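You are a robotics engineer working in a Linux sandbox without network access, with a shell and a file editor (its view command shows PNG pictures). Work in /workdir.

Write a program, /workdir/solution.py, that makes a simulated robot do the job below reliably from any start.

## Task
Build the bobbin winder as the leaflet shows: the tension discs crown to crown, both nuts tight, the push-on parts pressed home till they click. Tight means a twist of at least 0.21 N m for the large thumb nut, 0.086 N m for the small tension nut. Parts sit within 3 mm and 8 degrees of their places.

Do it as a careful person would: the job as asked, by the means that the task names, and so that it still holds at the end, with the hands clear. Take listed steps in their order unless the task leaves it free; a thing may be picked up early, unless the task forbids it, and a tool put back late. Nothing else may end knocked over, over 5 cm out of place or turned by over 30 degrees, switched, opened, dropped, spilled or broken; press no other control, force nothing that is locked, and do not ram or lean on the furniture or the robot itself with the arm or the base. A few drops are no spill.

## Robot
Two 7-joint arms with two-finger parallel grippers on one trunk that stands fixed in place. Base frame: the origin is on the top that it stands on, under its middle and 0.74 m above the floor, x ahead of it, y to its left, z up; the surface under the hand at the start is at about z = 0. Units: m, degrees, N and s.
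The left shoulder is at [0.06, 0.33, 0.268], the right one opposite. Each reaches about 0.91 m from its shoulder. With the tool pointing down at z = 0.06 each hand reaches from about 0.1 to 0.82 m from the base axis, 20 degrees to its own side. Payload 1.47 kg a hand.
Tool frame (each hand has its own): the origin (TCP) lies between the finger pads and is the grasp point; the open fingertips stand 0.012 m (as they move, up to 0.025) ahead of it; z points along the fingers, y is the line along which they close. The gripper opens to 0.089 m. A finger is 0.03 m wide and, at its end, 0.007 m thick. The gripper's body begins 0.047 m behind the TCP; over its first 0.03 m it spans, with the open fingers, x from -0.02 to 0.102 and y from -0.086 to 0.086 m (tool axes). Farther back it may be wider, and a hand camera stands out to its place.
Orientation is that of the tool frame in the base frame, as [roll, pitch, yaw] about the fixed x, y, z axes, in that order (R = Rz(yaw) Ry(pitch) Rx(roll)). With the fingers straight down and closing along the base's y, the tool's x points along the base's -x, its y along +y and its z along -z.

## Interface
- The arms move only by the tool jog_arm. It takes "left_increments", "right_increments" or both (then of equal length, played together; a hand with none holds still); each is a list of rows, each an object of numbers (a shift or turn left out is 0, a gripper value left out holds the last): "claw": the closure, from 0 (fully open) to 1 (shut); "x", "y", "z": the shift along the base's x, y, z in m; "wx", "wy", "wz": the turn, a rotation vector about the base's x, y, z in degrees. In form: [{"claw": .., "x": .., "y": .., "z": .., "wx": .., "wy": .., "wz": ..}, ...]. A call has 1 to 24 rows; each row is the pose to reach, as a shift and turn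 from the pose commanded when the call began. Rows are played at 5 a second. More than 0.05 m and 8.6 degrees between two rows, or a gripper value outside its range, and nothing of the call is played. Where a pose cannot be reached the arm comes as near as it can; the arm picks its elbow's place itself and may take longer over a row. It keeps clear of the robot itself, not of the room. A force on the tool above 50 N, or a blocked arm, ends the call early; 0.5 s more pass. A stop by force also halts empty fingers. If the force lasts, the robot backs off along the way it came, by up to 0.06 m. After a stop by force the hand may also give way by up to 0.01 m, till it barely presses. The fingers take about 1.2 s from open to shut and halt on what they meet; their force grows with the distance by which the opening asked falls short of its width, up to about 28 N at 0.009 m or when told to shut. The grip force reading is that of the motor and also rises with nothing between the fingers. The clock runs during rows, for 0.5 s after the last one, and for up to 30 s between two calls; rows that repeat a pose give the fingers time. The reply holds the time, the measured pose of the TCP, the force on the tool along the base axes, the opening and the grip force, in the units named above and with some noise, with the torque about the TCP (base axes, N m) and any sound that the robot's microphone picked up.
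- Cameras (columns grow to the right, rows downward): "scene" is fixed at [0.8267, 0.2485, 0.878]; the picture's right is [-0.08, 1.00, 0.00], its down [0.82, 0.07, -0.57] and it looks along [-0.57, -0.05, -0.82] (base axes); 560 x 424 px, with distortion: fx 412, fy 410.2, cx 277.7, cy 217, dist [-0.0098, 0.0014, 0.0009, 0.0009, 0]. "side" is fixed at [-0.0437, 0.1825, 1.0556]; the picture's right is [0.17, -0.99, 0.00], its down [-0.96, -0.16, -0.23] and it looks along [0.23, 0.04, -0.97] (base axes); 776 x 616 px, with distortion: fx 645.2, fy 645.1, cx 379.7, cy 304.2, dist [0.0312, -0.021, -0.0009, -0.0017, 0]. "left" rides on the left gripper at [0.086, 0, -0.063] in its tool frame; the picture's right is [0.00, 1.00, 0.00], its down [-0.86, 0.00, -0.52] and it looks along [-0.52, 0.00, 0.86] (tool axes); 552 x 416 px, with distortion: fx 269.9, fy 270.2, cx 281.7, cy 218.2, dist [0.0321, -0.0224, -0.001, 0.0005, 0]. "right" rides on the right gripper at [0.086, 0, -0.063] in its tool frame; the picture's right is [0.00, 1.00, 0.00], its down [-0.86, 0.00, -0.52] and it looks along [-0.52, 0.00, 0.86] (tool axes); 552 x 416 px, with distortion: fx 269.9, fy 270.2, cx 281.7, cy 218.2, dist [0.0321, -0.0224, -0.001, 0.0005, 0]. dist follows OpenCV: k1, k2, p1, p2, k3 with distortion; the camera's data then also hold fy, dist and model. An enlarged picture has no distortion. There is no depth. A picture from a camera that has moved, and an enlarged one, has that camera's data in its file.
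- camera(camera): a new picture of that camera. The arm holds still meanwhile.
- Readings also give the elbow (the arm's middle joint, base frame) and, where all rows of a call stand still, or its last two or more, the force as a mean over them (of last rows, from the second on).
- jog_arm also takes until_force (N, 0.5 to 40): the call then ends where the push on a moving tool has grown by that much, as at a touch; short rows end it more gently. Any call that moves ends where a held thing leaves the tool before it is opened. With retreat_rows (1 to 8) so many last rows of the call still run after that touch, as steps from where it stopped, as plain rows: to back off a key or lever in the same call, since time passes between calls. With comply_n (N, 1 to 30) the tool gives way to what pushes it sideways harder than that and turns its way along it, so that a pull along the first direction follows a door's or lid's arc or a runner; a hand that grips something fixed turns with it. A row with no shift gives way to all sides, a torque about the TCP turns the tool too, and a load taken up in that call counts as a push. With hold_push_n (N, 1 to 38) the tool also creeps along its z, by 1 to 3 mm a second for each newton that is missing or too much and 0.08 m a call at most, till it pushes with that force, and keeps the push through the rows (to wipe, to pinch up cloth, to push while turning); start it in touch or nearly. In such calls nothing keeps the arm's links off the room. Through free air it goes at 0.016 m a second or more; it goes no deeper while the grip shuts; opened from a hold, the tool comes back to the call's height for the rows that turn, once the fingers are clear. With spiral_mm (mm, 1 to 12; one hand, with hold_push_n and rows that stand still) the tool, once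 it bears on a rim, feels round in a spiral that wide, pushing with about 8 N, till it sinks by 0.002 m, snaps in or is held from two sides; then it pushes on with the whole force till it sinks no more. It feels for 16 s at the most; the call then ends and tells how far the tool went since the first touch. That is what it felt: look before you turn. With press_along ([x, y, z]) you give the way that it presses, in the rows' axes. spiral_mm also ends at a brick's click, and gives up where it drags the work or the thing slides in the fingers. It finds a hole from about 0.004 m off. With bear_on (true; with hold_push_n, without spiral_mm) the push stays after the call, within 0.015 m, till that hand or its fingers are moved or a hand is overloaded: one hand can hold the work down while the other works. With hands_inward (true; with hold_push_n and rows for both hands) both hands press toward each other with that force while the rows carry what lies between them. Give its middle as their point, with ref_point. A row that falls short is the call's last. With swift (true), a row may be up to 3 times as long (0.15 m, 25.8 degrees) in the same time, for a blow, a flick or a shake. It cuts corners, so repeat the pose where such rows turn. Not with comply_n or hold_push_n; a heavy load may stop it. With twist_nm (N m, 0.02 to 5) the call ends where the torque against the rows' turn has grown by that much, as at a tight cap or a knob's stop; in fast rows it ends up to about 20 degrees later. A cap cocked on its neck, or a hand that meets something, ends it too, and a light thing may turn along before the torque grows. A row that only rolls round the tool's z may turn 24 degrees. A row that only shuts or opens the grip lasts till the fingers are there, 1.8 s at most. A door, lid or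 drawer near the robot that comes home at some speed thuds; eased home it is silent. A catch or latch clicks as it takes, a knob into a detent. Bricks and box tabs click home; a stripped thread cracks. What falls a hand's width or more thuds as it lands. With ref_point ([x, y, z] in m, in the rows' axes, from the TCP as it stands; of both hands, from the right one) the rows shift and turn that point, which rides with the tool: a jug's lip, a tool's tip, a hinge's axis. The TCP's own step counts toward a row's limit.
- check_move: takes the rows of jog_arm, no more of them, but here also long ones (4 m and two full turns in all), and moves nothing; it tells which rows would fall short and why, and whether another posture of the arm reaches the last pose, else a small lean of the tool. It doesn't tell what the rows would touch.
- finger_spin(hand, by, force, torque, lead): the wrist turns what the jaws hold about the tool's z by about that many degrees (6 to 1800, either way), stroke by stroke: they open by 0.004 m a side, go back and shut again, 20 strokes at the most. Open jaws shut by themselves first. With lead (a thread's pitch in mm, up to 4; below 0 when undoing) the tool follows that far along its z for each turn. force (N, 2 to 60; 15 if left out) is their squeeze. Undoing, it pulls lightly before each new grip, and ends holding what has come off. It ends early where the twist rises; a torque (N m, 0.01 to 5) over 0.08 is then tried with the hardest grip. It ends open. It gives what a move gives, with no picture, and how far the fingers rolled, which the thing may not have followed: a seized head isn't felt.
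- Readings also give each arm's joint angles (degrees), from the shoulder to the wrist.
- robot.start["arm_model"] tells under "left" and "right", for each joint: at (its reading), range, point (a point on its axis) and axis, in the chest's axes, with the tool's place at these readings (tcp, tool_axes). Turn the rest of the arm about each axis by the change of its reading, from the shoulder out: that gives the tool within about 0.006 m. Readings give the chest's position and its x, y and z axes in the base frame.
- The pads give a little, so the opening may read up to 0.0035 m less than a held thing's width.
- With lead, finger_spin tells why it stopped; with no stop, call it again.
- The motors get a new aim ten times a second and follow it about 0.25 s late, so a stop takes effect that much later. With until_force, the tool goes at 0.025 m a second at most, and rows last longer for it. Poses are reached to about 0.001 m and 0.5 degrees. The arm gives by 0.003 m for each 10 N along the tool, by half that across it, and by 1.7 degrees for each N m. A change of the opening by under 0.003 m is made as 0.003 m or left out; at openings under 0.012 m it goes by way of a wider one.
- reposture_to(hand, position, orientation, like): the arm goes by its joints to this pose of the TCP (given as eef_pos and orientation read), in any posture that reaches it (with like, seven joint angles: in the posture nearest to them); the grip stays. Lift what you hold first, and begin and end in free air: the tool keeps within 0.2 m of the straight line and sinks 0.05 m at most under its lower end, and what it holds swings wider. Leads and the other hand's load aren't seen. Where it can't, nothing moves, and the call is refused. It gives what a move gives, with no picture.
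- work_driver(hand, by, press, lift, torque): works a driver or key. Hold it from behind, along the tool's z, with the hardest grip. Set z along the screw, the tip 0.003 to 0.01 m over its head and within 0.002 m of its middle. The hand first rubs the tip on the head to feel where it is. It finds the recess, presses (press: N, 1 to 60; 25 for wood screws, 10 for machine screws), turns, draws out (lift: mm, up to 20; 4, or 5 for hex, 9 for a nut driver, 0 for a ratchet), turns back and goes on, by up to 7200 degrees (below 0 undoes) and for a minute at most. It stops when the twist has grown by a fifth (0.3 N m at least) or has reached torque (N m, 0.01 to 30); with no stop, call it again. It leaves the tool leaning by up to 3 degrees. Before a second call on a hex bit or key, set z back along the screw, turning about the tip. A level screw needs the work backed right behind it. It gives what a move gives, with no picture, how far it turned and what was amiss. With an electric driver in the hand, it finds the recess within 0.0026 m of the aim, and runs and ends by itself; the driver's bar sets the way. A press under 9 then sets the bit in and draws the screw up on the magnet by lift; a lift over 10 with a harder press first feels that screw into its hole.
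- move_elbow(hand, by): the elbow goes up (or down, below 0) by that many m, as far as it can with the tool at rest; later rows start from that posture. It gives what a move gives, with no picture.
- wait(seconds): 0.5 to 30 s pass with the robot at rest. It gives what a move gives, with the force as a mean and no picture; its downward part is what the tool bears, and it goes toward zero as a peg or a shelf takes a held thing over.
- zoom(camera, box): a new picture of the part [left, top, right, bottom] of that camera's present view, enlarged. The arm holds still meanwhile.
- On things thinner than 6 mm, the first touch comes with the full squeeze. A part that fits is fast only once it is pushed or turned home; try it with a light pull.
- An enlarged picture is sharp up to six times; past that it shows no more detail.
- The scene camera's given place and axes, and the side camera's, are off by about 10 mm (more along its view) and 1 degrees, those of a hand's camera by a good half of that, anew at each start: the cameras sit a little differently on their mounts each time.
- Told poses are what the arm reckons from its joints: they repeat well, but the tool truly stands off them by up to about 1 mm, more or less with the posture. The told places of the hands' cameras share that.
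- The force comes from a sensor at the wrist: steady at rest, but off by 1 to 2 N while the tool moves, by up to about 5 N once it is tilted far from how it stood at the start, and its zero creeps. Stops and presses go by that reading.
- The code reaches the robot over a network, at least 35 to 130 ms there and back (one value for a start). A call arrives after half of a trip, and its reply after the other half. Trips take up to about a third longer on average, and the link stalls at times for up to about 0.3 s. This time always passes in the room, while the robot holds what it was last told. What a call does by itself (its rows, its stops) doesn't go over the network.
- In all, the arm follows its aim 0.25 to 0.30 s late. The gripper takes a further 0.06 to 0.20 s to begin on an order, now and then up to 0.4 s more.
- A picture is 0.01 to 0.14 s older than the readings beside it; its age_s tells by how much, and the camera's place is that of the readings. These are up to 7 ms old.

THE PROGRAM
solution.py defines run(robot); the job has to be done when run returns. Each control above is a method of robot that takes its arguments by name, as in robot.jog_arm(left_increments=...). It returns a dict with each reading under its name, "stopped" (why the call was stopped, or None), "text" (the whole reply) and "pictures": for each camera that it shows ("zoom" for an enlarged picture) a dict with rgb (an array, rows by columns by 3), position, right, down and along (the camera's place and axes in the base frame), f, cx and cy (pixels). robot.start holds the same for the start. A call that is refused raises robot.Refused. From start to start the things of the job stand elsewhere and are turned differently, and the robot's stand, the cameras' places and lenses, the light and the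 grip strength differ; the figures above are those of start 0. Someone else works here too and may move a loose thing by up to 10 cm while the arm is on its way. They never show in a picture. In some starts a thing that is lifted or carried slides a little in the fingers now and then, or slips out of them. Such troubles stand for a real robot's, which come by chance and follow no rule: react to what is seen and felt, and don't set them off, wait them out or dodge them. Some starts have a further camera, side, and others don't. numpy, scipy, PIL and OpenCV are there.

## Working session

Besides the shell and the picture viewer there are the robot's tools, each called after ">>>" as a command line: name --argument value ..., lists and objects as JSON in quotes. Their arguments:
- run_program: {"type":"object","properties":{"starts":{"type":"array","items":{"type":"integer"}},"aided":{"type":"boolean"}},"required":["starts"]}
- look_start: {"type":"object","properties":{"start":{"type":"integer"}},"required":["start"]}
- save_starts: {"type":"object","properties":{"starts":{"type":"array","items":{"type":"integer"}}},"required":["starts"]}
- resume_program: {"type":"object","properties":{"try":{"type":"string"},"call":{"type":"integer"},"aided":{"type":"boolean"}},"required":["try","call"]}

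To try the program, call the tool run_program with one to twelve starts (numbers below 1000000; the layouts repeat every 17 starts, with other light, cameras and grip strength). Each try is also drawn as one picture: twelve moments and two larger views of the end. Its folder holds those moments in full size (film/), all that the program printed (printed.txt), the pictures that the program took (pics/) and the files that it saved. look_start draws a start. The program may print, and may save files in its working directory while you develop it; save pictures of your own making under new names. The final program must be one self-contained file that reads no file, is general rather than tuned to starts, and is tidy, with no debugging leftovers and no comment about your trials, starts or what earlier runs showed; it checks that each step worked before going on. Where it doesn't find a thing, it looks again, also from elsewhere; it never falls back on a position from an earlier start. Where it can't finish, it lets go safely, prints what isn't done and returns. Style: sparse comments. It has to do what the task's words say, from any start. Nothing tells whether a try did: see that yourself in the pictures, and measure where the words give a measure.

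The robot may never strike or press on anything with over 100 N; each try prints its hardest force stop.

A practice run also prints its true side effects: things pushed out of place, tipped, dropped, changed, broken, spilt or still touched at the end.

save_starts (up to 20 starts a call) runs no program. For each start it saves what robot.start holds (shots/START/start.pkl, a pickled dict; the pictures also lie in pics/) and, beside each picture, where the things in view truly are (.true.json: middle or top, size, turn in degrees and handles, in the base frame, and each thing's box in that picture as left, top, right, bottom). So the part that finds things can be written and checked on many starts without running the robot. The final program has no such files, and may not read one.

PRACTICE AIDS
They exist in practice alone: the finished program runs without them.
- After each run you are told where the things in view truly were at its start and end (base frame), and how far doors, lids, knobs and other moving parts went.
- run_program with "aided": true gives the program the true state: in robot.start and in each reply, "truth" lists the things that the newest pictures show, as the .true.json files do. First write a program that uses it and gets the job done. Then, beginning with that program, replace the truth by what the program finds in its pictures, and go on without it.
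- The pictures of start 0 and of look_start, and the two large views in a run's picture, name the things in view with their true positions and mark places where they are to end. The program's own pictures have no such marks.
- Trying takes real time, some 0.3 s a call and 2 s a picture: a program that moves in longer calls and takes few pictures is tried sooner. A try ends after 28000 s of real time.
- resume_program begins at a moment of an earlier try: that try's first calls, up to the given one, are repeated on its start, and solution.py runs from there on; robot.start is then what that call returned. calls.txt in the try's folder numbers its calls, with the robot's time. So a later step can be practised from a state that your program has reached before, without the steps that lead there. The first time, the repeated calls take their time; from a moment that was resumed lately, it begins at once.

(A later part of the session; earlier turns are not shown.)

```bash
cd /workdir && ls -R . | head -100 && wc -l src/* dev/*
```

```text
.:
build.sh
dev
kin0.py
lib0.py
pics
runs
sheet.py
shots
solution.py
src
start0
v

./dev:
armfit.py
ba.py
ba0.pkl
ba2.pkl
ba2.py
load.py
mast.py
meas.py
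parts_meas.py
plates.pkl
rect.py
rv.py
show_scan.py
t_arm.py
t_arm2.py
t_cal.py
t_lay.py
t_plate.py
t_slab.py
trace.py
x_pose.py
x_survey.py

./pics:

./runs:
002_start8
003_start3
004_start3
005_start3
006_start3
007_start3
008_start3

./runs/002_start8:
calls.txt
film
film.png
pics
printed.txt
solution.py

./runs/002_start8/film:
00_0s.png
01_0s.png
02_0s.png
03_4s.png
04_4s.png
05_4s.png
06_4s.png
07_4s.png
08_4s.png
09_5s.png
10_5s.png
11_5s.png

./runs/002_start8/pics:
000_left.json
000_left.png
000_right.json
000_right.png
000_scene.json
000_scene.png
000_side.json
000_side.png
003_scene.json
003_scene.png
004_zoom.json
004_zoom.png
005_zoom.json
005_zoom.png
006_zoom.json
006_zoom.png
007_zoom.json
007_zoom.png
008_zoom.json
008_zoom.png

./runs/003_start3:
calls.txt
film
film.png
out.pkl
pics
   70 src/00_head.py
  254 src/10_vision.py
  351 src/20_arm.py
   87 src/30_kit.py
  196 src/40_find.py
   23 dev/armfit.py
   29 dev/ba.py
    1 dev/ba0.pkl
    1 dev/ba2.pkl
   26 dev/ba2.py
   18 dev/load.py
   31 dev/mast.py
   77 dev/meas.py
   40 dev/parts_meas.py
    1 dev/plates.pkl
   21 dev/rect.py
   19 dev/rv.py
   11 dev/show_scan.py
   16 dev/t_arm.py
   12 dev/t_arm2.py
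   19 dev/t_cal.py
   15 dev/t_lay.py
   11 dev/t_plate.py
   26 dev/t_slab.py
   40 dev/trace.py
   29 dev/x_pose.py
   24 dev/x_survey.py
 1448 total
```

```bash
cd /workdir && cat src/00_head.py src/10_vision.py
```

```text
"""Builds the hand bobbin winder. Lengths are in mm, angles in degrees, poses are 4x4 frames."""
from collections import namedtuple

import cv2
import numpy as np
from scipy.optimize import linear_sum_assignment
from scipy.spatial.transform import Rotation

X, Y, Z = np.eye(3)


class Trouble(Exception):
    """A step did not work out."""


class Dropped(Trouble):
    """The part is no longer between the fingers."""


def frame(at=(0, 0, 0), turn=(0, 0, 0)):
    pose = np.eye(4)
    pose[:3, :3] = Rotation.from_rotvec(np.array(turn, float), degrees=True).as_matrix()
    pose[:3, 3] = at
    return pose


def moved(pose, shift):
    return frame(shift) @ pose


def apply(pose, points):
    return np.asarray(points, float) @ pose[:3, :3].T + pose[:3, 3]


def inverse(pose):
    return np.linalg.inv(pose)


def place_of(pose):
    return pose[..., :3, 3]


def axis_of(pose):
    return pose[..., :3, 2]


def norm(vectors):
    return np.linalg.norm(vectors, axis=-1)


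def unit(vectors):
    return vectors / (norm(vectors)[..., None] + 1e-12)


def turn_between(start, end):
    return Rotation.from_matrix(end[:3, :3] @ start[:3, :3].T).as_rotvec(degrees=True)


def angle_between(a, b):
    return np.degrees(np.arctan2(norm(np.cross(a, b)), np.dot(a, b)))


def heading(vector):
    return np.degrees(np.arctan2(vector[1], vector[0]))


def pointing(at, axis):
    """The frame at a place whose z is brought onto an axis by the shortest turn."""
    pivot = np.cross(Z, axis)
    return frame(at, (unit(pivot) if norm(pivot) > 1e-9 else X) * angle_between(Z, axis))


# ---------------------------------------------------------------- seeing

CAMERA_AT = np.array([86.0, 0, -63])
CAMERA_AXES = np.array([[0, 1, 0], [-0.8558, 0, -0.5173], [-0.5173, 0, 0.8558]]).T
FINGER_HALF_WIDTH = 15


def tip_reach(width):
    """How far the fingertips stand ahead of the TCP at this opening."""
    return np.sqrt(55 ** 2 - (width / 2 - 9) ** 2) - 29.7


class Solid:
    """A body of revolution, given by its outline in (radius, height), counterclockwise."""
    GRAIN = 0.1

    def __init__(self, outline):
        self.outline = np.array(outline, float)
        self.radius, self.height = self.outline.max(0)
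        self.sides = np.roll(self.outline, -1, 0) - self.outline
        self.normals = unit(self.sides[:, ::-1] * [1, -1])
        mask = np.zeros((int(self.height / self.GRAIN) + 9, int(self.radius / self.GRAIN) + 5), np.uint8)
        cv2.fillPoly(mask, [np.round(self.outline / self.GRAIN + [0, 4]).astype(np.int32)], 1)
        self.mask = cv2.erode(mask, np.ones((3, 3), np.uint8)) > 0

    def edges(self, eye):
        """Points, tangents and lengths of the rims and silhouettes that face an eye."""
        found = []
        for i, (r, z) in enumerate(self.outline):
            before, after, side = self.normals[i - 1], self.normals[i], self.sides[i]
            if r > 0.1:
                count = int(np.clip(4 * r, 24, 96))
                angles = np.arange(count) * 2 * np.pi / count
                out = np.c_[np.cos(angles), np.sin(angles), 0 * angles]
                rim = r * out + z * Z
                front = [((eye - rim) * (n[0] * out + n[1] * Z)).sum(1) > 0 for n in (before, after)]
                crease = 0.4 * (before @ after < 0.85)
                weight = (front[0] != front[1]) + crease * (front[0] & front[1])
                found.append((rim, np.cross(Z, out), weight * 2 * np.pi * r / count))
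            cosine = (after[0] * r + after[1] * (z - eye[2])) / (after[0] * np.hypot(*eye[:2]) + 1e-9)
            if abs(cosine) < 1 and r + side[0] / 2 > 0.1:
                count = int(norm(side) / 1.5) + 1
                line = self.outline[i] + (np.arange(count)[:, None] + 0.5) / count * side
                for angle in np.arctan2(eye[1], eye[0]) + np.arccos(cosine) * np.array([-1, 1]):
                    plane = np.array([[np.cos(angle), np.sin(angle), 0], Z])
                    found.append((line @ plane, np.tile(unit(side) @ plane, (count, 1)),
                                  np.full(count, norm(side) / count)))
        points, tangents, weights = (np.concatenate(part) for part in zip(*found))
        keep = np.flatnonzero(weights > 0)
        keep = keep[~self.blocks(points[keep], eye)]
        return points[keep], tangents[keep], weights[keep]

    def blocks(self, points, eye):
        """Whether the body lies between each point and the eye."""
        rays = unit(eye - points)
        nearest = ((self.height / 2 * Z - points) * rays).sum(1)
        span = np.hypot(self.radius, self.height / 2)
        first = np.maximum(nearest - span, 0.4)
        steps = first[:, None] + np.maximum(nearest + span - first, 0)[:, None] * np.linspace(0, 1, 80)
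        x, y, z = (points.T[..., None] + rays.T[..., None] * steps) / self.GRAIN
        rows = np.clip(z + 4.5, 0, self.mask.shape[0] - 1).astype(int)
        columns = np.minimum(np.sqrt(x * x + y * y) + 0.5, self.mask.shape[1] - 1).astype(int)
        return self.mask[rows, columns].any(1)


class Slab:
    """A flat board, with its origin in the middle of its top."""
    radius = 0

    def __init__(self, length, width, height):
        self.half, self.height = np.array([length, width, 0]) / 2, height

    def edges(self, eye):
        found = []
        for out, along in ((X, Y), (-X, Y), (Y, X), (-Y, X)):
            line = out * self.half + np.linspace(-0.92, 0.92, 40)[:, None] * along * self.half
            facing, length = (eye - line[0]) @ out > 0, along @ self.half / 40
            found.append((line, np.tile(along, (40, 1)), np.full(40, length * (0.3 if facing else 1))))
            if facing:
                found.append((line - self.height * Z, np.tile(along, (40, 1)), np.full(40, length / 2)))
        return [np.concatenate(part) for part in zip(*found)]

    def blocks(self, points, eye):
        return np.zeros(len(points), bool)


class View:
    """A pinhole picture; of a hand camera also with the tool's pose and opening."""

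    def __init__(self, picture, mount=np.eye(4), tool=None, width=None):
        self.rgb = np.asarray(picture['rgb'], np.float32)
        self.smooth = cv2.GaussianBlur(self.rgb, (0, 0), 0.9)
        self.f, self.centre = picture['f'], np.array([picture['cx'], picture['cy']])
        self.size = np.array(self.rgb.shape[1::-1])
        self.told = frame(1000 * np.asarray(picture['position']))
        axes = np.c_[picture['right'], picture['down'], picture['along']]
        self.told[:3, :3] = Rotation.from_matrix(axes).as_matrix()
        self.tool, self.width = tool, width
        self.set_mount(mount)

    def set_mount(self, mount):
        self.pose = self.told @ mount
        self.eye, self.back = place_of(self.pose), inverse(self.pose)

    def pixels(self, local):
        return local[..., :2] / np.maximum(local[..., 2:], 1) * self.f + self.centre

    def project(self, points):
        return self.pixels(apply(self.back, points))

    def on_level(self, pixel, z):
        ray = self.pose[:3, :3] @ np.r_[(pixel - self.centre) / self.f, 1]
        return self.eye + ray * (z - self.eye[2]) / min(ray[2], -1e-3)

    def scale_at(self, point):
        return self.f / apply(self.back, point)[2]

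    def shows(self, points):
        """Whether the points lie in the picture and not behind the camera's own fingers."""
        pixels = self.project(points)
        shown = ((pixels > 3) & (pixels < self.size - 4)).all(-1)
        if self.tool is not None:
            rays = apply(inverse(self.tool), points) - CAMERA_AT
            for x in np.linspace(-1, 1, 3) * FINGER_HALF_WIDTH:
                share = (x - CAMERA_AT[0]) / np.minimum(rays[..., 0], -1e-6)
                at = CAMERA_AT + share[..., None] * rays
                shown &= ~((share < 1) & (abs(at[..., 1]) > self.width / 2 + 1.5)
                           & (abs(at[..., 1]) < self.width / 2 + 14 + np.maximum(-at[..., 2], 0))
                           & (at[..., 2] < tip_reach(self.width) + 1))
        return shown

    def sample(self, pixels):
        grid = pixels.reshape(len(pixels), -1, 2).astype(np.float32)
        colours = cv2.remap(self.smooth, grid[..., 0], grid[..., 1], cv2.INTER_CUBIC, borderMode=cv2.BORDER_REPLICATE)
        return np.maximum(colours, 0).reshape(*pixels.shape[:-1], 3)

    def edge_offsets(self, pixels, normals, reach):
        """Along each normal, the offset of the likeliest edge and how clear that edge is."""
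        steps = np.arange(-reach - 1, reach + 1.01, 0.5)
        along = normals[:, ::-1] * [-1, 1]
        grid = (pixels[:, None, None] + steps[:, None, None] * normals[:, None, None]
                + np.array([-1.5, 0, 1.5])[:, None] * along[:, None, None])
        colours = self.sample(grid).mean(2)
        slope = norm(colours[:, 2:] - colours[:, :-2]) / (colours.mean((1, 2))[:, None] + 20)
        peak = (slope[:, 1:-1] >= slope[:, 2:]) & (slope[:, 1:-1] > slope[:, :-2])
        steps = steps[2:-2]
        best = (np.sqrt(slope[:, 1:-1]) * peak * np.exp(-0.5 * (steps / (0.6 * reach)) ** 2)).argmax(1)
        rows = np.arange(len(pixels))
        a, b, c = (slope[rows, best + k] for k in range(3))
        offsets = steps[best] + 0.5 * np.clip(0.5 * (a - c) / np.minimum(a - 2 * b + c, -1e-9), -1, 1)
        return offsets, np.clip((b - 0.03) / 0.06, 0, 1) * peak[rows, best]

    def outline(self, solid, pose, others=()):
        """The visible edges of a body: its own points, their pixels, normals and lengths."""
        points, tangents, weights = solid.edges(apply(inverse(pose), self.eye))
        world = apply(pose, points)
        keep = self.shows(world)
        for other, other_pose in others:
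            back = inverse(other_pose)
            keep[keep] = ~other.blocks(apply(back, world[keep]), apply(back, self.eye))
        pixels = self.project(world[keep])
        along = unit(self.project(apply(pose, points + 0.1 * tangents)[keep]) - pixels)
        return points[keep], pixels, along[:, ::-1] * [-1, 1], weights[keep]

    def support(self, solid, pose, others=(), slack=0.25):
        """The share of a body's outline that lies on edges, and the outline's length."""
        _, pixels, normals, weights = self.outline(solid, pose, others)
        if len(pixels) < 8:
            return 0.0, 0.0
        reach = max(1.2, slack * self.scale_at(place_of(pose)))
        offsets, clear = self.edge_offsets(pixels, normals, np.ceil(2 * reach))
        return float((weights * clear) @ (abs(offsets) < reach) / weights.sum()), float(weights.sum())

    def from_above(self, base, us, vs, z=0, hidden=None):
        """The picture laid onto a level, on a grid of a frame, and where the picture shows that level."""
        grid = apply(base, np.dstack([*np.meshgrid(us, vs), np.zeros((len(vs), len(us)))]))
        grid[..., 2] = z
        return self.sample(self.project(grid)), self.shows(grid) & (True if hidden is None else ~hidden(grid))


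def fit(bodies, start, sigma, reaches, others=()):
    """Moves the parameters x till the outlines of bodies(x) = [(view, solid, pose), ...] lie on edges."""
    start, x = np.array(start, float), np.array(start, float)
    prior = np.diag(1 / np.array(sigma, float) ** 2)
    for reach in reaches:
        matches, listed = [], bodies(x)
        for index, (view, solid, pose) in enumerate(listed):
            near = [(s, p) for v, s, p in listed if v is view and p is not pose] + list(others)
            near = [(s, p) for s, p in near if norm(place_of(p - pose)[:2]) < s.radius + solid.radius + s.height]
            points, pixels, normals, weights = view.outline(solid, pose, near)
            if len(points):
                scale = view.scale_at(place_of(pose))
                span = max(2.5, np.ceil(reach * scale))
                offsets, clear = view.edge_offsets(pixels, normals, span)
                matches.append((index, points, normals, pixels + normals * offsets[:, None],
                                weights * clear, np.full(len(points), span)))
        if not matches:
            break

        def misses(values):
            now = bodies(values)
            return np.concatenate([((now[i][0].project(apply(now[i][2], points)) - goal) * normals).sum(1)
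                                   for i, points, normals, goal, _, _ in matches])

        weights, spans = (np.concatenate([match[k] for match in matches]) for k in (4, 5))
        miss = misses(x)
        slopes = np.array([(misses(x + 1e-3 * e) - miss) / 1e-3 for e in np.eye(len(x))]).T
        step = np.zeros(len(x))
        for _ in range(8):
            trust = 2 * weights / spans ** 2 / (1 + ((miss + slopes @ step) / (0.35 * spans)) ** 2) ** 2
            step = -np.linalg.solve(slopes.T @ (slopes * trust[:, None]) + prior,
                                    slopes.T @ (trust * miss) + prior @ (x - start))
        x = x + step
    return x


def find_dark_slab(view, slab, z, hidden=None):
    """The contrast and pose of the best rectangle of this size that is darker than what lies round it."""
    middle, half = view.on_level(view.size / 2, z), 200
    grain = np.clip(1.5 / view.scale_at(middle), 1.5, 3.5)
    steps = np.arange(-half, half + 1) * grain
    image, shown = view.from_above(frame(middle), steps, steps, z, hidden)
    light = np.where(shown, np.log(image[..., :2].mean(2) + 8), np.nan).astype(np.float32)
    a, b = np.round(slab.half[:2] / grain).astype(int)
    best = (-1, None)
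    for yaw in np.arange(0, 180, 2.0):
        warp = cv2.getRotationMatrix2D((half, half), yaw, 1)
        turned = cv2.warpAffine(light, warp, light.shape, borderValue=np.nan)
        score = 0
        for axis, offset, length in ((1, a, (1, 2 * b)), (0, b, (2 * a, 1))):
            for side in (-1, 1):
                rise = np.roll(turned, -side * (offset + 4), axis) - np.roll(turned, -side * (offset - 2), axis)
                score = score + cv2.blur(np.nan_to_num(np.clip(rise, -0.2, 0.5)), length) * max(length)
        score = cv2.GaussianBlur(score / (2 * (a + b)), (0, 0), 1.5)
        row, column = np.unravel_index(score.argmax(), score.shape)
        if score[row, column] > best[0]:
            best = (float(score[row, column]), frame(middle, yaw * Z) @ frame((steps[column], steps[row], 0)))
    return best


def round_spots(view, size):
    """Pixels where edges of all directions gather within about size pixels; the strongest first."""
    light = np.log(view.smooth + 25)
    dx, dy = (cv2.Sobel(light, -1, *order, scale=1 / 8) for order in ((1, 0), (0, 1)))
    strength = np.sqrt((dx * dx + dy * dy).sum(2))
    floor = 2.5 * np.median(strength)
    gain = np.clip((strength - floor) / (floor + 0.02), 0, 1) / (strength ** 2 + 1e-9)
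    xx, xy, yy = (cv2.GaussianBlur((a * b).sum(2) * gain, (0, 0), size) for a, b in ((dx, dx), (dx, dy), (dy, dy)))
    least = (xx + yy) / 2 - np.hypot((xx - yy) / 2, xy)
    window = np.ones((int(2.5 * size) | 1,) * 2, np.uint8)
    rows, columns = np.nonzero((least == cv2.dilate(least, window)) & (least > 0.015))
    return np.c_[columns, rows][np.argsort(-least[rows, columns])]
```

```bash
cd /workdir && cat src/20_arm.py
```

```text
# ---------------------------------------------------------------- moving

Block = namedtuple('Block', 'pose half rounding')
Option = namedtuple('Option', 'cost hand index pose hover joints low_joints')
FULL_OPENING = 89
NOTHING = np.zeros((0, 4))

# Spheres round the links of the right arm as it stands straight up: link, x, y, z from its foot, radius.
ARM_SPHERES = np.array([
    [0, 0, 0, 60, 50], [0, 0, 0, 120, 48], [1, 0, 0, 180, 48], [1, 0, 0, 225, 48], [1, 0, -4, 268, 52],
    [2, 0, 66, 268, 50], [2, 0, 66, 320, 46], [2, 0, 66, 375, 48], [2, 0, 0, 380, 50], [2, 0, 0, 445, 46],
    [3, 5, 0, 500, 46], [3, 52, 5, 561, 48], [4, 52, -70, 561, 44], [4, 20, -75, 605, 40],
    [4, -20, -70, 655, 44], [4, -25, 0, 660, 46], [4, -25, 0, 715, 42], [5, -25, 0, 760, 42],
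    [5, -25, -35, 800, 38], [5, -25, -65, 850, 34], [5, -25, -62, 904, 42], [6, -25, 0, 904, 42],
    [6, -65, 0, 905, 42], [6, -101, 0, 890, 44], [6, -101, 0, 950, 42]], float)
ARM_LINK = ARM_SPHERES[:, 0].astype(int)


def cylinder(foot, radius, height):
    return Block(foot @ frame(height / 2 * Z), (0, 0, height / 2), radius)


def box(base, low, high):
    low, high = np.array(low, float), np.array(high, float)
    return Block(base @ frame((low + high) / 2), (high - low) / 2, 0)


MAST = [cylinder(frame(), 50, 45), cylinder(frame(), 38, 92), box(frame(), (-120, -25, 88), (72, 25, 108)),
        cylinder(frame((0, 0, 100), -16.7 * Y), 21, 800), box(frame(), (-330, -110, 820), (-100, 110, 1000))]


def distances(blocks, spheres):
    """The gap from each sphere (x, y, z, radius) to the nearest of the blocks."""
    gaps = np.full(spheres.shape[:-1], 1e3)
    for pose, half, rounding in blocks:
        local = abs((spheres[..., :3] - place_of(pose)) @ pose[:3, :3]) - half
        x, y, z = np.moveaxis(local, -1, 0)
        across = np.hypot(np.maximum(x, 0), np.maximum(y, 0)) + np.minimum(np.maximum(x, y), 0) - rounding
        outside = np.hypot(np.maximum(across, 0), np.maximum(z, 0))
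        gaps = np.minimum(gaps, outside + np.minimum(np.maximum(across, z), 0))
    return gaps - spheres[..., 3]


def carried(poses, spheres):
    centres = np.einsum('nij,kj->nki', poses[:, :3, :3], spheres[:, :3]) + place_of(poses)[:, None]
    return np.concatenate([centres, np.broadcast_to(spheres[:, 3:], (*centres.shape[:2], 1))], -1)


def sphere_gap(a, b):
    gaps = norm(a[:, :, None, :3] - b[:, None, :, :3]) - a[:, :, None, 3] - b[:, None, :, 3]
    return gaps.min((1, 2))


def finger_spheres(width):
    tip, y = tip_reach(width), width / 2
    half = [(x, y + 3.5, tip - back, 3.5) for x in (-11.5, -4, 4, 11.5) for back in (3.5, 12)]
    half += [(x, y + 6, tip - back, 6) for x in (-9.5, 0, 9.5) for back in (23, 35)]
    return np.vstack([half, np.array(half) * [1, -1, 1, 1]])


def palm_spheres(width):
    tip, y = tip_reach(width), width / 2
    half = [(0, y + 10, tip - 43, 12), (0, y + 25, tip - 53, 12), (0, y + 38, tip - 65, 13), (0, 31, -59, 24),
            (14, 43, -46, 10), (-14, 43, -46, 10), (14, 16, -46, 10), (-14, 16, -46, 10), (0, 24, -90, 32),
            (0, 16, -122, 40)]
    middle = [(0, 0, -59, 24), (0, 0, -160, 44), (-42, 0, -88, 22), (-42, 0, -106, 22), (92, 0, -72, 27),
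              (70, 0, -96, 11), (52, 0, -110, 11)]
    return np.vstack([half, np.array(half) * [1, -1, 1, 1], middle])


def downward(yaw, tilt=0):
    """Fingers down with the camera toward yaw; a positive tilt lowers the camera."""
    return frame(turn=yaw * Z) @ frame(turn=tilt * Y) @ frame(turn=180 * X)


class Hand:
    """One arm: its kinematics, its latest readings and what is known of its camera."""

    def __init__(self, start, side):
        model = start['arm_model'][side]
        chest = 1000 * np.array(start['chest position'])
        self.side, self.limits = side, np.radians(model['range']) + [0.07, -0.07]
        self.points, self.axes = 1000 * np.array(model['point']) + chest, unit(np.array(model['axis'], float))
        tool = frame(1000 * np.array(model['tcp']) + chest)
        tool[:3, :3] = Rotation.from_matrix(np.array(model['tool_axes']).T).as_matrix()
        upright = self.links(-np.radians([model['at']]))[0]
        self.tool = upright[7] @ tool
        self.points = np.array([apply(link, point) for link, point in zip(upright, self.points)])
        self.axes = np.array([link[:3, :3] @ axis for link, axis in zip(upright, self.axes)])
        self.foot, self.sense = self.points[0] * [1, 1, 0], np.sign(self.axes[0, 2])
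        self.shape = np.c_[ARM_SPHERES[:, 1:4] * [1, self.sense, 1] + self.foot, ARM_SPHERES[:, 4]]
        self.mount, self.plate, self.load = np.eye(4), None, NOTHING
        self.read(start)

    def read(self, reply):
        if self.side + '_eef_pos' in reply:
            self.pose = frame(1000 * np.array(reply[self.side + '_eef_pos']))
            self.pose[:3, :3] = Rotation.from_euler('xyz', reply[self.side + '_orientation'], True).as_matrix()
            self.joints = np.radians(reply[self.side + '_joint angles'])
            self.width = 1000 * reply[self.side + '_width']
            self.force = np.array(reply[self.side + '_contact_force'])
            self.torque = np.array(reply[self.side + '_ft_torque'])

    def links(self, joints):
        links = np.tile(np.eye(4), (len(joints), 8, 1, 1))
        for j in range(7):
            cross, step = np.cross(np.eye(3), self.axes[j]), links[:, j + 1]
            angle = joints[:, j, None, None]
            step[:, :3, :3] += np.sin(angle) * cross + (1 - np.cos(angle)) * (cross @ cross)
            step[:, :3, 3] = self.points[j] - step[:, :3, :3] @ self.points[j]
            links[:, j + 1] = links[:, j] @ step
        return links

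    def tools(self, joints):
        return self.links(joints)[:, 7] @ self.tool

    def spheres(self, joints):
        links = self.links(joints)[:, ARM_LINK]
        centres = np.einsum('nkij,kj->nki', links[..., :3, :3], self.shape[:, :3]) + place_of(links)
        return np.concatenate([centres, np.broadcast_to(self.shape[:, 3:], (*centres.shape[:2], 1))], -1)

    def solve(self, poses, joints, swivel=None, rounds=30):
        """Joint angles for the poses, from a first guess, and which of them got there."""
        joints = np.array(joints, float)
        for count in range(rounds):
            links = self.links(joints)
            tools = links[:, 7] @ self.tool
            turn = Rotation.from_matrix(poses[:, :3, :3] @ tools[:, :3, :3].transpose(0, 2, 1)).as_rotvec()
            error = np.c_[place_of(poses - tools) / 300, turn]
            axes = np.einsum('njab,jb->nja', links[:, :7, :3, :3], self.axes)
            points = np.einsum('njab,jb->nja', links[:, :7, :3, :3], self.points) + place_of(links[:, :7])
            slopes = np.concatenate([np.cross(axes, place_of(tools)[:, None] - points) / 300, axes], 2)
            step = np.zeros_like(joints)
            if swivel is not None and count < rounds - 6:
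                step[:, 2] = 0.7 * (swivel - joints[:, 2])
            rest = error - np.einsum('nj,njk->nk', step, slopes)
            step += (slopes @ np.linalg.solve(slopes.transpose(0, 2, 1) @ slopes + 1e-3 * np.eye(6), rest[..., None]))[..., 0]
            joints += step * np.minimum(1, 0.5 / (abs(step).max(1, keepdims=True) + 1e-9))
            joints[:, :6] = np.clip(joints[:, :6], *self.limits[:6].T)
            joints[:, 6] = (joints[:, 6] + np.pi) % (2 * np.pi) - np.pi
        return joints, (norm(error) < 3e-3) & (abs(joints[:, 6]) < self.limits[6, 1])

    def postures(self, poses, swivel):
        wrist = place_of(poses) - 240 * axis_of(poses) - self.foot
        guess = np.tile([0, -0.2, 0, 1.9, 0, 1.4, 0], (len(poses), 1))
        guess[:, 0] = self.sense * np.arctan2(wrist[:, 1], wrist[:, 0]) - 0.8 * swivel
        guess[:, 2] = swivel
        tools = self.tools(guess)
        guess[:, 6] = np.sign(self.axes[6] @ axis_of(self.tool)) * np.arctan2(
            (poses[:, :3, 0] * tools[:, :3, 1]).sum(1), (poses[:, :3, 0] * tools[:, :3, 0]).sum(1))
        return self.solve(poses, guess, swivel)


class Rig:
    """The robot's controls, with moves planned round the things that are known."""

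    def __init__(self, robot):
        self.robot, self.clicks = robot, 0
        self.hands = [Hand(robot.start, side) for side in ('left', 'right')]
        self.things = {'bench': [box(frame(), (-2000, -2000, -200), (2000, 2000, 0))], 'mast': MAST,
                       'feet': [block for hand in self.hands for block in (
                           cylinder(frame(hand.foot), 64, 12), box(frame(hand.foot), (-110, -30, 0), (0, 30, 55)))]}
        self.random = np.random.default_rng(0)

    def other(self, hand):
        return self.hands[hand is self.hands[0]]

    def call(self, control, **arguments):
        reply = getattr(self.robot, control)(**arguments)
        for hand in self.hands:
            hand.read(reply)
        return reply

    def blocks(self, skip=()):
        return [block for name, blocks in self.things.items() if name not in skip for block in blocks]

    def hand_room(self, poses, width, load=NOTHING, near=(), held=()):
        """The room round a hand; its fingers may touch the things in near, and all of it those in held."""
        fine = carried(poses, np.vstack([finger_spheres(width), load]))
        return np.minimum(distances(self.blocks((*near, *held)), fine).min(1),
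                          distances(self.blocks(held), carried(poses, palm_spheres(width))).min(1))

    def arm_room(self, hand, joints, width, other_joints=None):
        """The room between an arm and the things, and between it and the robot itself."""
        links, other = hand.spheres(joints), self.other(hand)
        palm = carried(hand.tools(joints), np.vstack([palm_spheres(width), finger_spheres(width)[::7], hand.load]))
        outer = np.concatenate([links[:, ARM_LINK >= 5], palm], 1)
        moving = np.concatenate([links[:, ARM_LINK >= 2], palm], 1)
        rest = other.spheres(other.joints[None])[:, ARM_LINK < 2] if other_joints is None else self.body(other, other_joints)
        things = distances(self.blocks(('feet',)), links[:, ARM_LINK >= 2]).min(1) - 10
        return things, np.minimum(sphere_gap(outer, links[:, ARM_LINK <= 2]), sphere_gap(moving, rest))

    def body(self, hand, joints):
        joints = np.atleast_2d(joints)
        hand_shape = np.vstack([palm_spheres(FULL_OPENING), finger_spheres(FULL_OPENING)[::7]])
        return np.concatenate([hand.spheres(joints), carried(hand.tools(joints), hand_shape)], 1)

    def options(self, hand, poses, width, rise=0, costs=0, load=NOTHING, near=(), held=()):
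        """The poses that a hand can take, coming straight down from rise above them; the best first."""
        poses = np.array(poses).reshape(-1, 4, 4)
        costs = np.broadcast_to(costs, len(poses))
        levels = np.linspace(0, rise, 1 + int(np.ceil(rise / 15)))
        room = np.min([self.hand_room(moved(poses, z * Z), width, load, near, held) for z in levels], 0)
        index, found = np.flatnonzero((room > 0.5) & (norm(place_of(poses) - hand.foot) < 900)), []
        for swivel in (0, -0.7, 0.7) if len(index) else ():
            hovers = moved(poses[index], rise * Z)
            high, reached = hand.postures(hovers, swivel)
            low, reached_low = hand.solve(poses[index], high, rounds=8)
            gaps = np.min([*self.arm_room(hand, high, width), *self.arm_room(hand, low, width)], 0)
            strain = np.maximum(abs(low - hand.limits.mean(1)) - np.diff(hand.limits).T / 2 + 0.3, 0).sum(1)
            cost = (costs[index] + 4 * np.exp(-room[index] / 4) + 4 * np.exp(-np.maximum(gaps, -20) / 15) + 4 * strain
                    + 0.3 * abs(high - hand.joints).max(1) + 0.4 * abs(swivel))
            good = reached & reached_low & (gaps > -8) & (abs(high - low).max(1) < 1)
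            found += [Option(cost[k], hand, index[k], poses[index[k]], hovers[k], high[k], low[k])
                      for k in np.flatnonzero(good)]
        return sorted(found, key=lambda option: option.cost)

    def sweep(self, a, b):
        travel = abs(b - a) @ [600, 600, 450, 450, 250, 250, 110]
        return np.linspace(a, b, int(travel / 18) + 2)

    def route(self, hand, goal):
        """Postures that lead to the goal, as low as the things between allow."""
        def room(joints):
            things, robot = self.arm_room(hand, joints, hand.width, self.other(hand).joints)
            return np.c_[self.hand_room(hand.tools(joints), hand.width, hand.load), things, robot]

        def free(*stops):
            return all((room(self.sweep(a, b)) >= need).all() for a, b in zip(stops, stops[1:]))

        ends = np.array([hand.joints, goal])
        need = np.minimum(room(ends).min(0) - 1.5, [12, 10, 15])
        if free(*ends):
            return [goal]
        poses, lifted = hand.tools(ends), []
        for lift in (25, 55, 90, 140, 220):
            raised = poses.copy()
            raised[:, 2, 3] = np.maximum(poses[:, 2, 3], poses[:, 2, 3].min() + lift)
            stops, reached = hand.solve(raised, ends, rounds=12)
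            stops = np.where(reached[:, None], stops, ends)
            if free(ends[0], stops[0]) and free(stops[1], goal):
                lifted.append(stops)
                if free(*stops):
                    return [*stops, goal]
        for count in range(120):
            first, last = lifted[count % len(lifted)] if lifted else ends
            share = np.clip(self.random.normal(0.5, [0.2] * 6 + [0.6]), 0, 1)
            via = first + share * (last - first) + self.random.normal(0, 0.1 + count / 300, 7)
            via = np.clip(via, *hand.limits.T)
            if (room(via[None]) >= need).all() and free(first, via, last):
                return [first, via, last, goal]
        return None

    def travel(self, hand, goal, pose=None):
        """Takes the arm to a posture through free air; tells whether it got there."""
        stops = self.route(hand, goal)
        for joints in stops or ():
            if joints is not goal and abs(joints - hand.joints).max() < 0.02:
                continue
            target = pose if joints is goal and pose is not None else hand.tools(joints[None])[0]
            try:
                reply = self.call('reposture_to', hand=hand.side, position=(place_of(target) / 1000).tolist(),
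                                  orientation=Rotation.from_matrix(target[:3, :3]).as_euler('xyz', True).tolist(),
                                  like=np.degrees(joints).tolist())
            except self.robot.Refused:
                return False
            self.check_hold(hand)
            if reply['stopped'] or norm(place_of(hand.pose - target)) > 10:
                return False
        return stops is not None

    def check_hold(self, hand):
        pass

    def make_room(self, hand, postures):
        """Parks the other arm where it is out of the way of these postures."""
        other, busy = self.other(hand), self.body(hand, postures).reshape(1, -1, 4)
        now = sphere_gap(self.body(other, other.joints)[:, 5:], busy)[0]
        if now > 60:
            return
        poses = [moved(downward(yaw + turn), other.foot + frame(turn=yaw * Z)[:3, :3] @ (reach, 0, 420))
                 for yaw in range(-150, 151, 15) for reach in (230, 330) for turn in (0, 180)]
        options = self.options(other, poses, other.width)
        gaps = np.array([sphere_gap(self.body(other, option.joints)[:, 5:], busy)[0] for option in options])
        costs = [option.cost + 12 * np.exp(-gap / 80) for option, gap in zip(options, gaps)]
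        for k in np.argsort(costs)[:6]:
            if gaps[k] < now + 8 or self.travel(other, options[k].joints):
                return

    def reach(self, options, tries=8):
        """Goes to the hover of the first option that works out, and returns that option."""
        for option in options[:tries]:
            hand = option.hand
            self.make_room(hand, np.vstack([np.linspace(hand.joints, option.joints, 6), option.low_joints]))
            if self.travel(hand, option.joints, option.hover) and self.can_jog(hand, option.pose):
                return option
        return None

    def rows(self, hand, target, width=None, step=40):
        shift, turn = place_of(target - hand.pose), turn_between(hand.pose, target)
        count = int(np.clip(np.ceil(max(norm(shift) / step, norm(turn) / 8)), 1, 22))
        claw = {} if width is None else {'claw': float(np.clip(1 - width / FULL_OPENING, 0, 1))}
        return [dict(zip(('x', 'y', 'z', 'wx', 'wy', 'wz'), (np.r_[shift / 1000, turn] * k / count).tolist()), **claw)
                for k in range(1, count + 1)]

    def can_jog(self, hand, target):
        if norm(place_of(target - hand.pose)) < 3:
            return True
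        reply = self.robot.check_move(**{hand.side + '_increments': self.rows(hand, target)})
        return 'fall short' not in reply['text']

    def jog(self, hand, target, width=None, step=40, dwell=0, **manner):
        rows = self.rows(hand, target, width, step)
        reply = self.call('jog_arm', **{hand.side + '_increments': (rows + rows[-1:] * dwell)[:24]}, **manner)
        self.check_hold(hand)
        return reply

    def settle(self, hand, target, width=None):
        for _ in range(3):
            self.jog(hand, target, width, dwell=1)
            if norm(place_of(target - hand.pose)) < 0.2 and norm(turn_between(hand.pose, target)) < 0.3:
                break

    def set_jaws(self, hand, width):
        self.jog(hand, hand.pose, width, dwell=1)

    def zoom(self, hand, point, span):
        """A picture, about span mm high, of a point as the hand's camera sees it now."""
        picture = self.robot.start['pictures'][hand.side]
        size = np.array(np.shape(picture['rgb'])[1::-1])
        local = apply(inverse(hand.pose @ self.camera(hand)), point)
        depth = max(local[2], 20)
        half = size / 2 * np.clip(span * picture['f'] / depth / size[1], 1 / 6, 0.99)
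        middle = np.clip(local[:2] / depth * picture['f'] + (picture['cx'], picture['cy']), half + 1, size - half - 1)
        reply = self.call('zoom', camera=hand.side, box=np.r_[middle - half, middle + half].round().astype(int).tolist())
        return View(reply['pictures']['zoom'], hand.mount, hand.pose, hand.width)

    def camera(self, hand):
        nominal = frame(CAMERA_AT)
        nominal[:3, :3] = CAMERA_AXES
        return nominal @ hand.mount

    def in_sight(self, eyes, point, skip=()):
        """The least gap between the lines of sight to a point and the things in the way."""
        rays = np.atleast_2d(eyes) - point
        line = point + rays[:, None] * np.linspace(0.1, 0.8, 22)[:, None]
        line = np.concatenate([line, np.zeros((*line.shape[:2], 1))], -1)
        columns = [cylinder(frame(hand.foot), 52, 320) for hand in self.hands]
        return distances(self.blocks(('bench', 'plate', 'board', *skip)) + columns, line).min(1)
```

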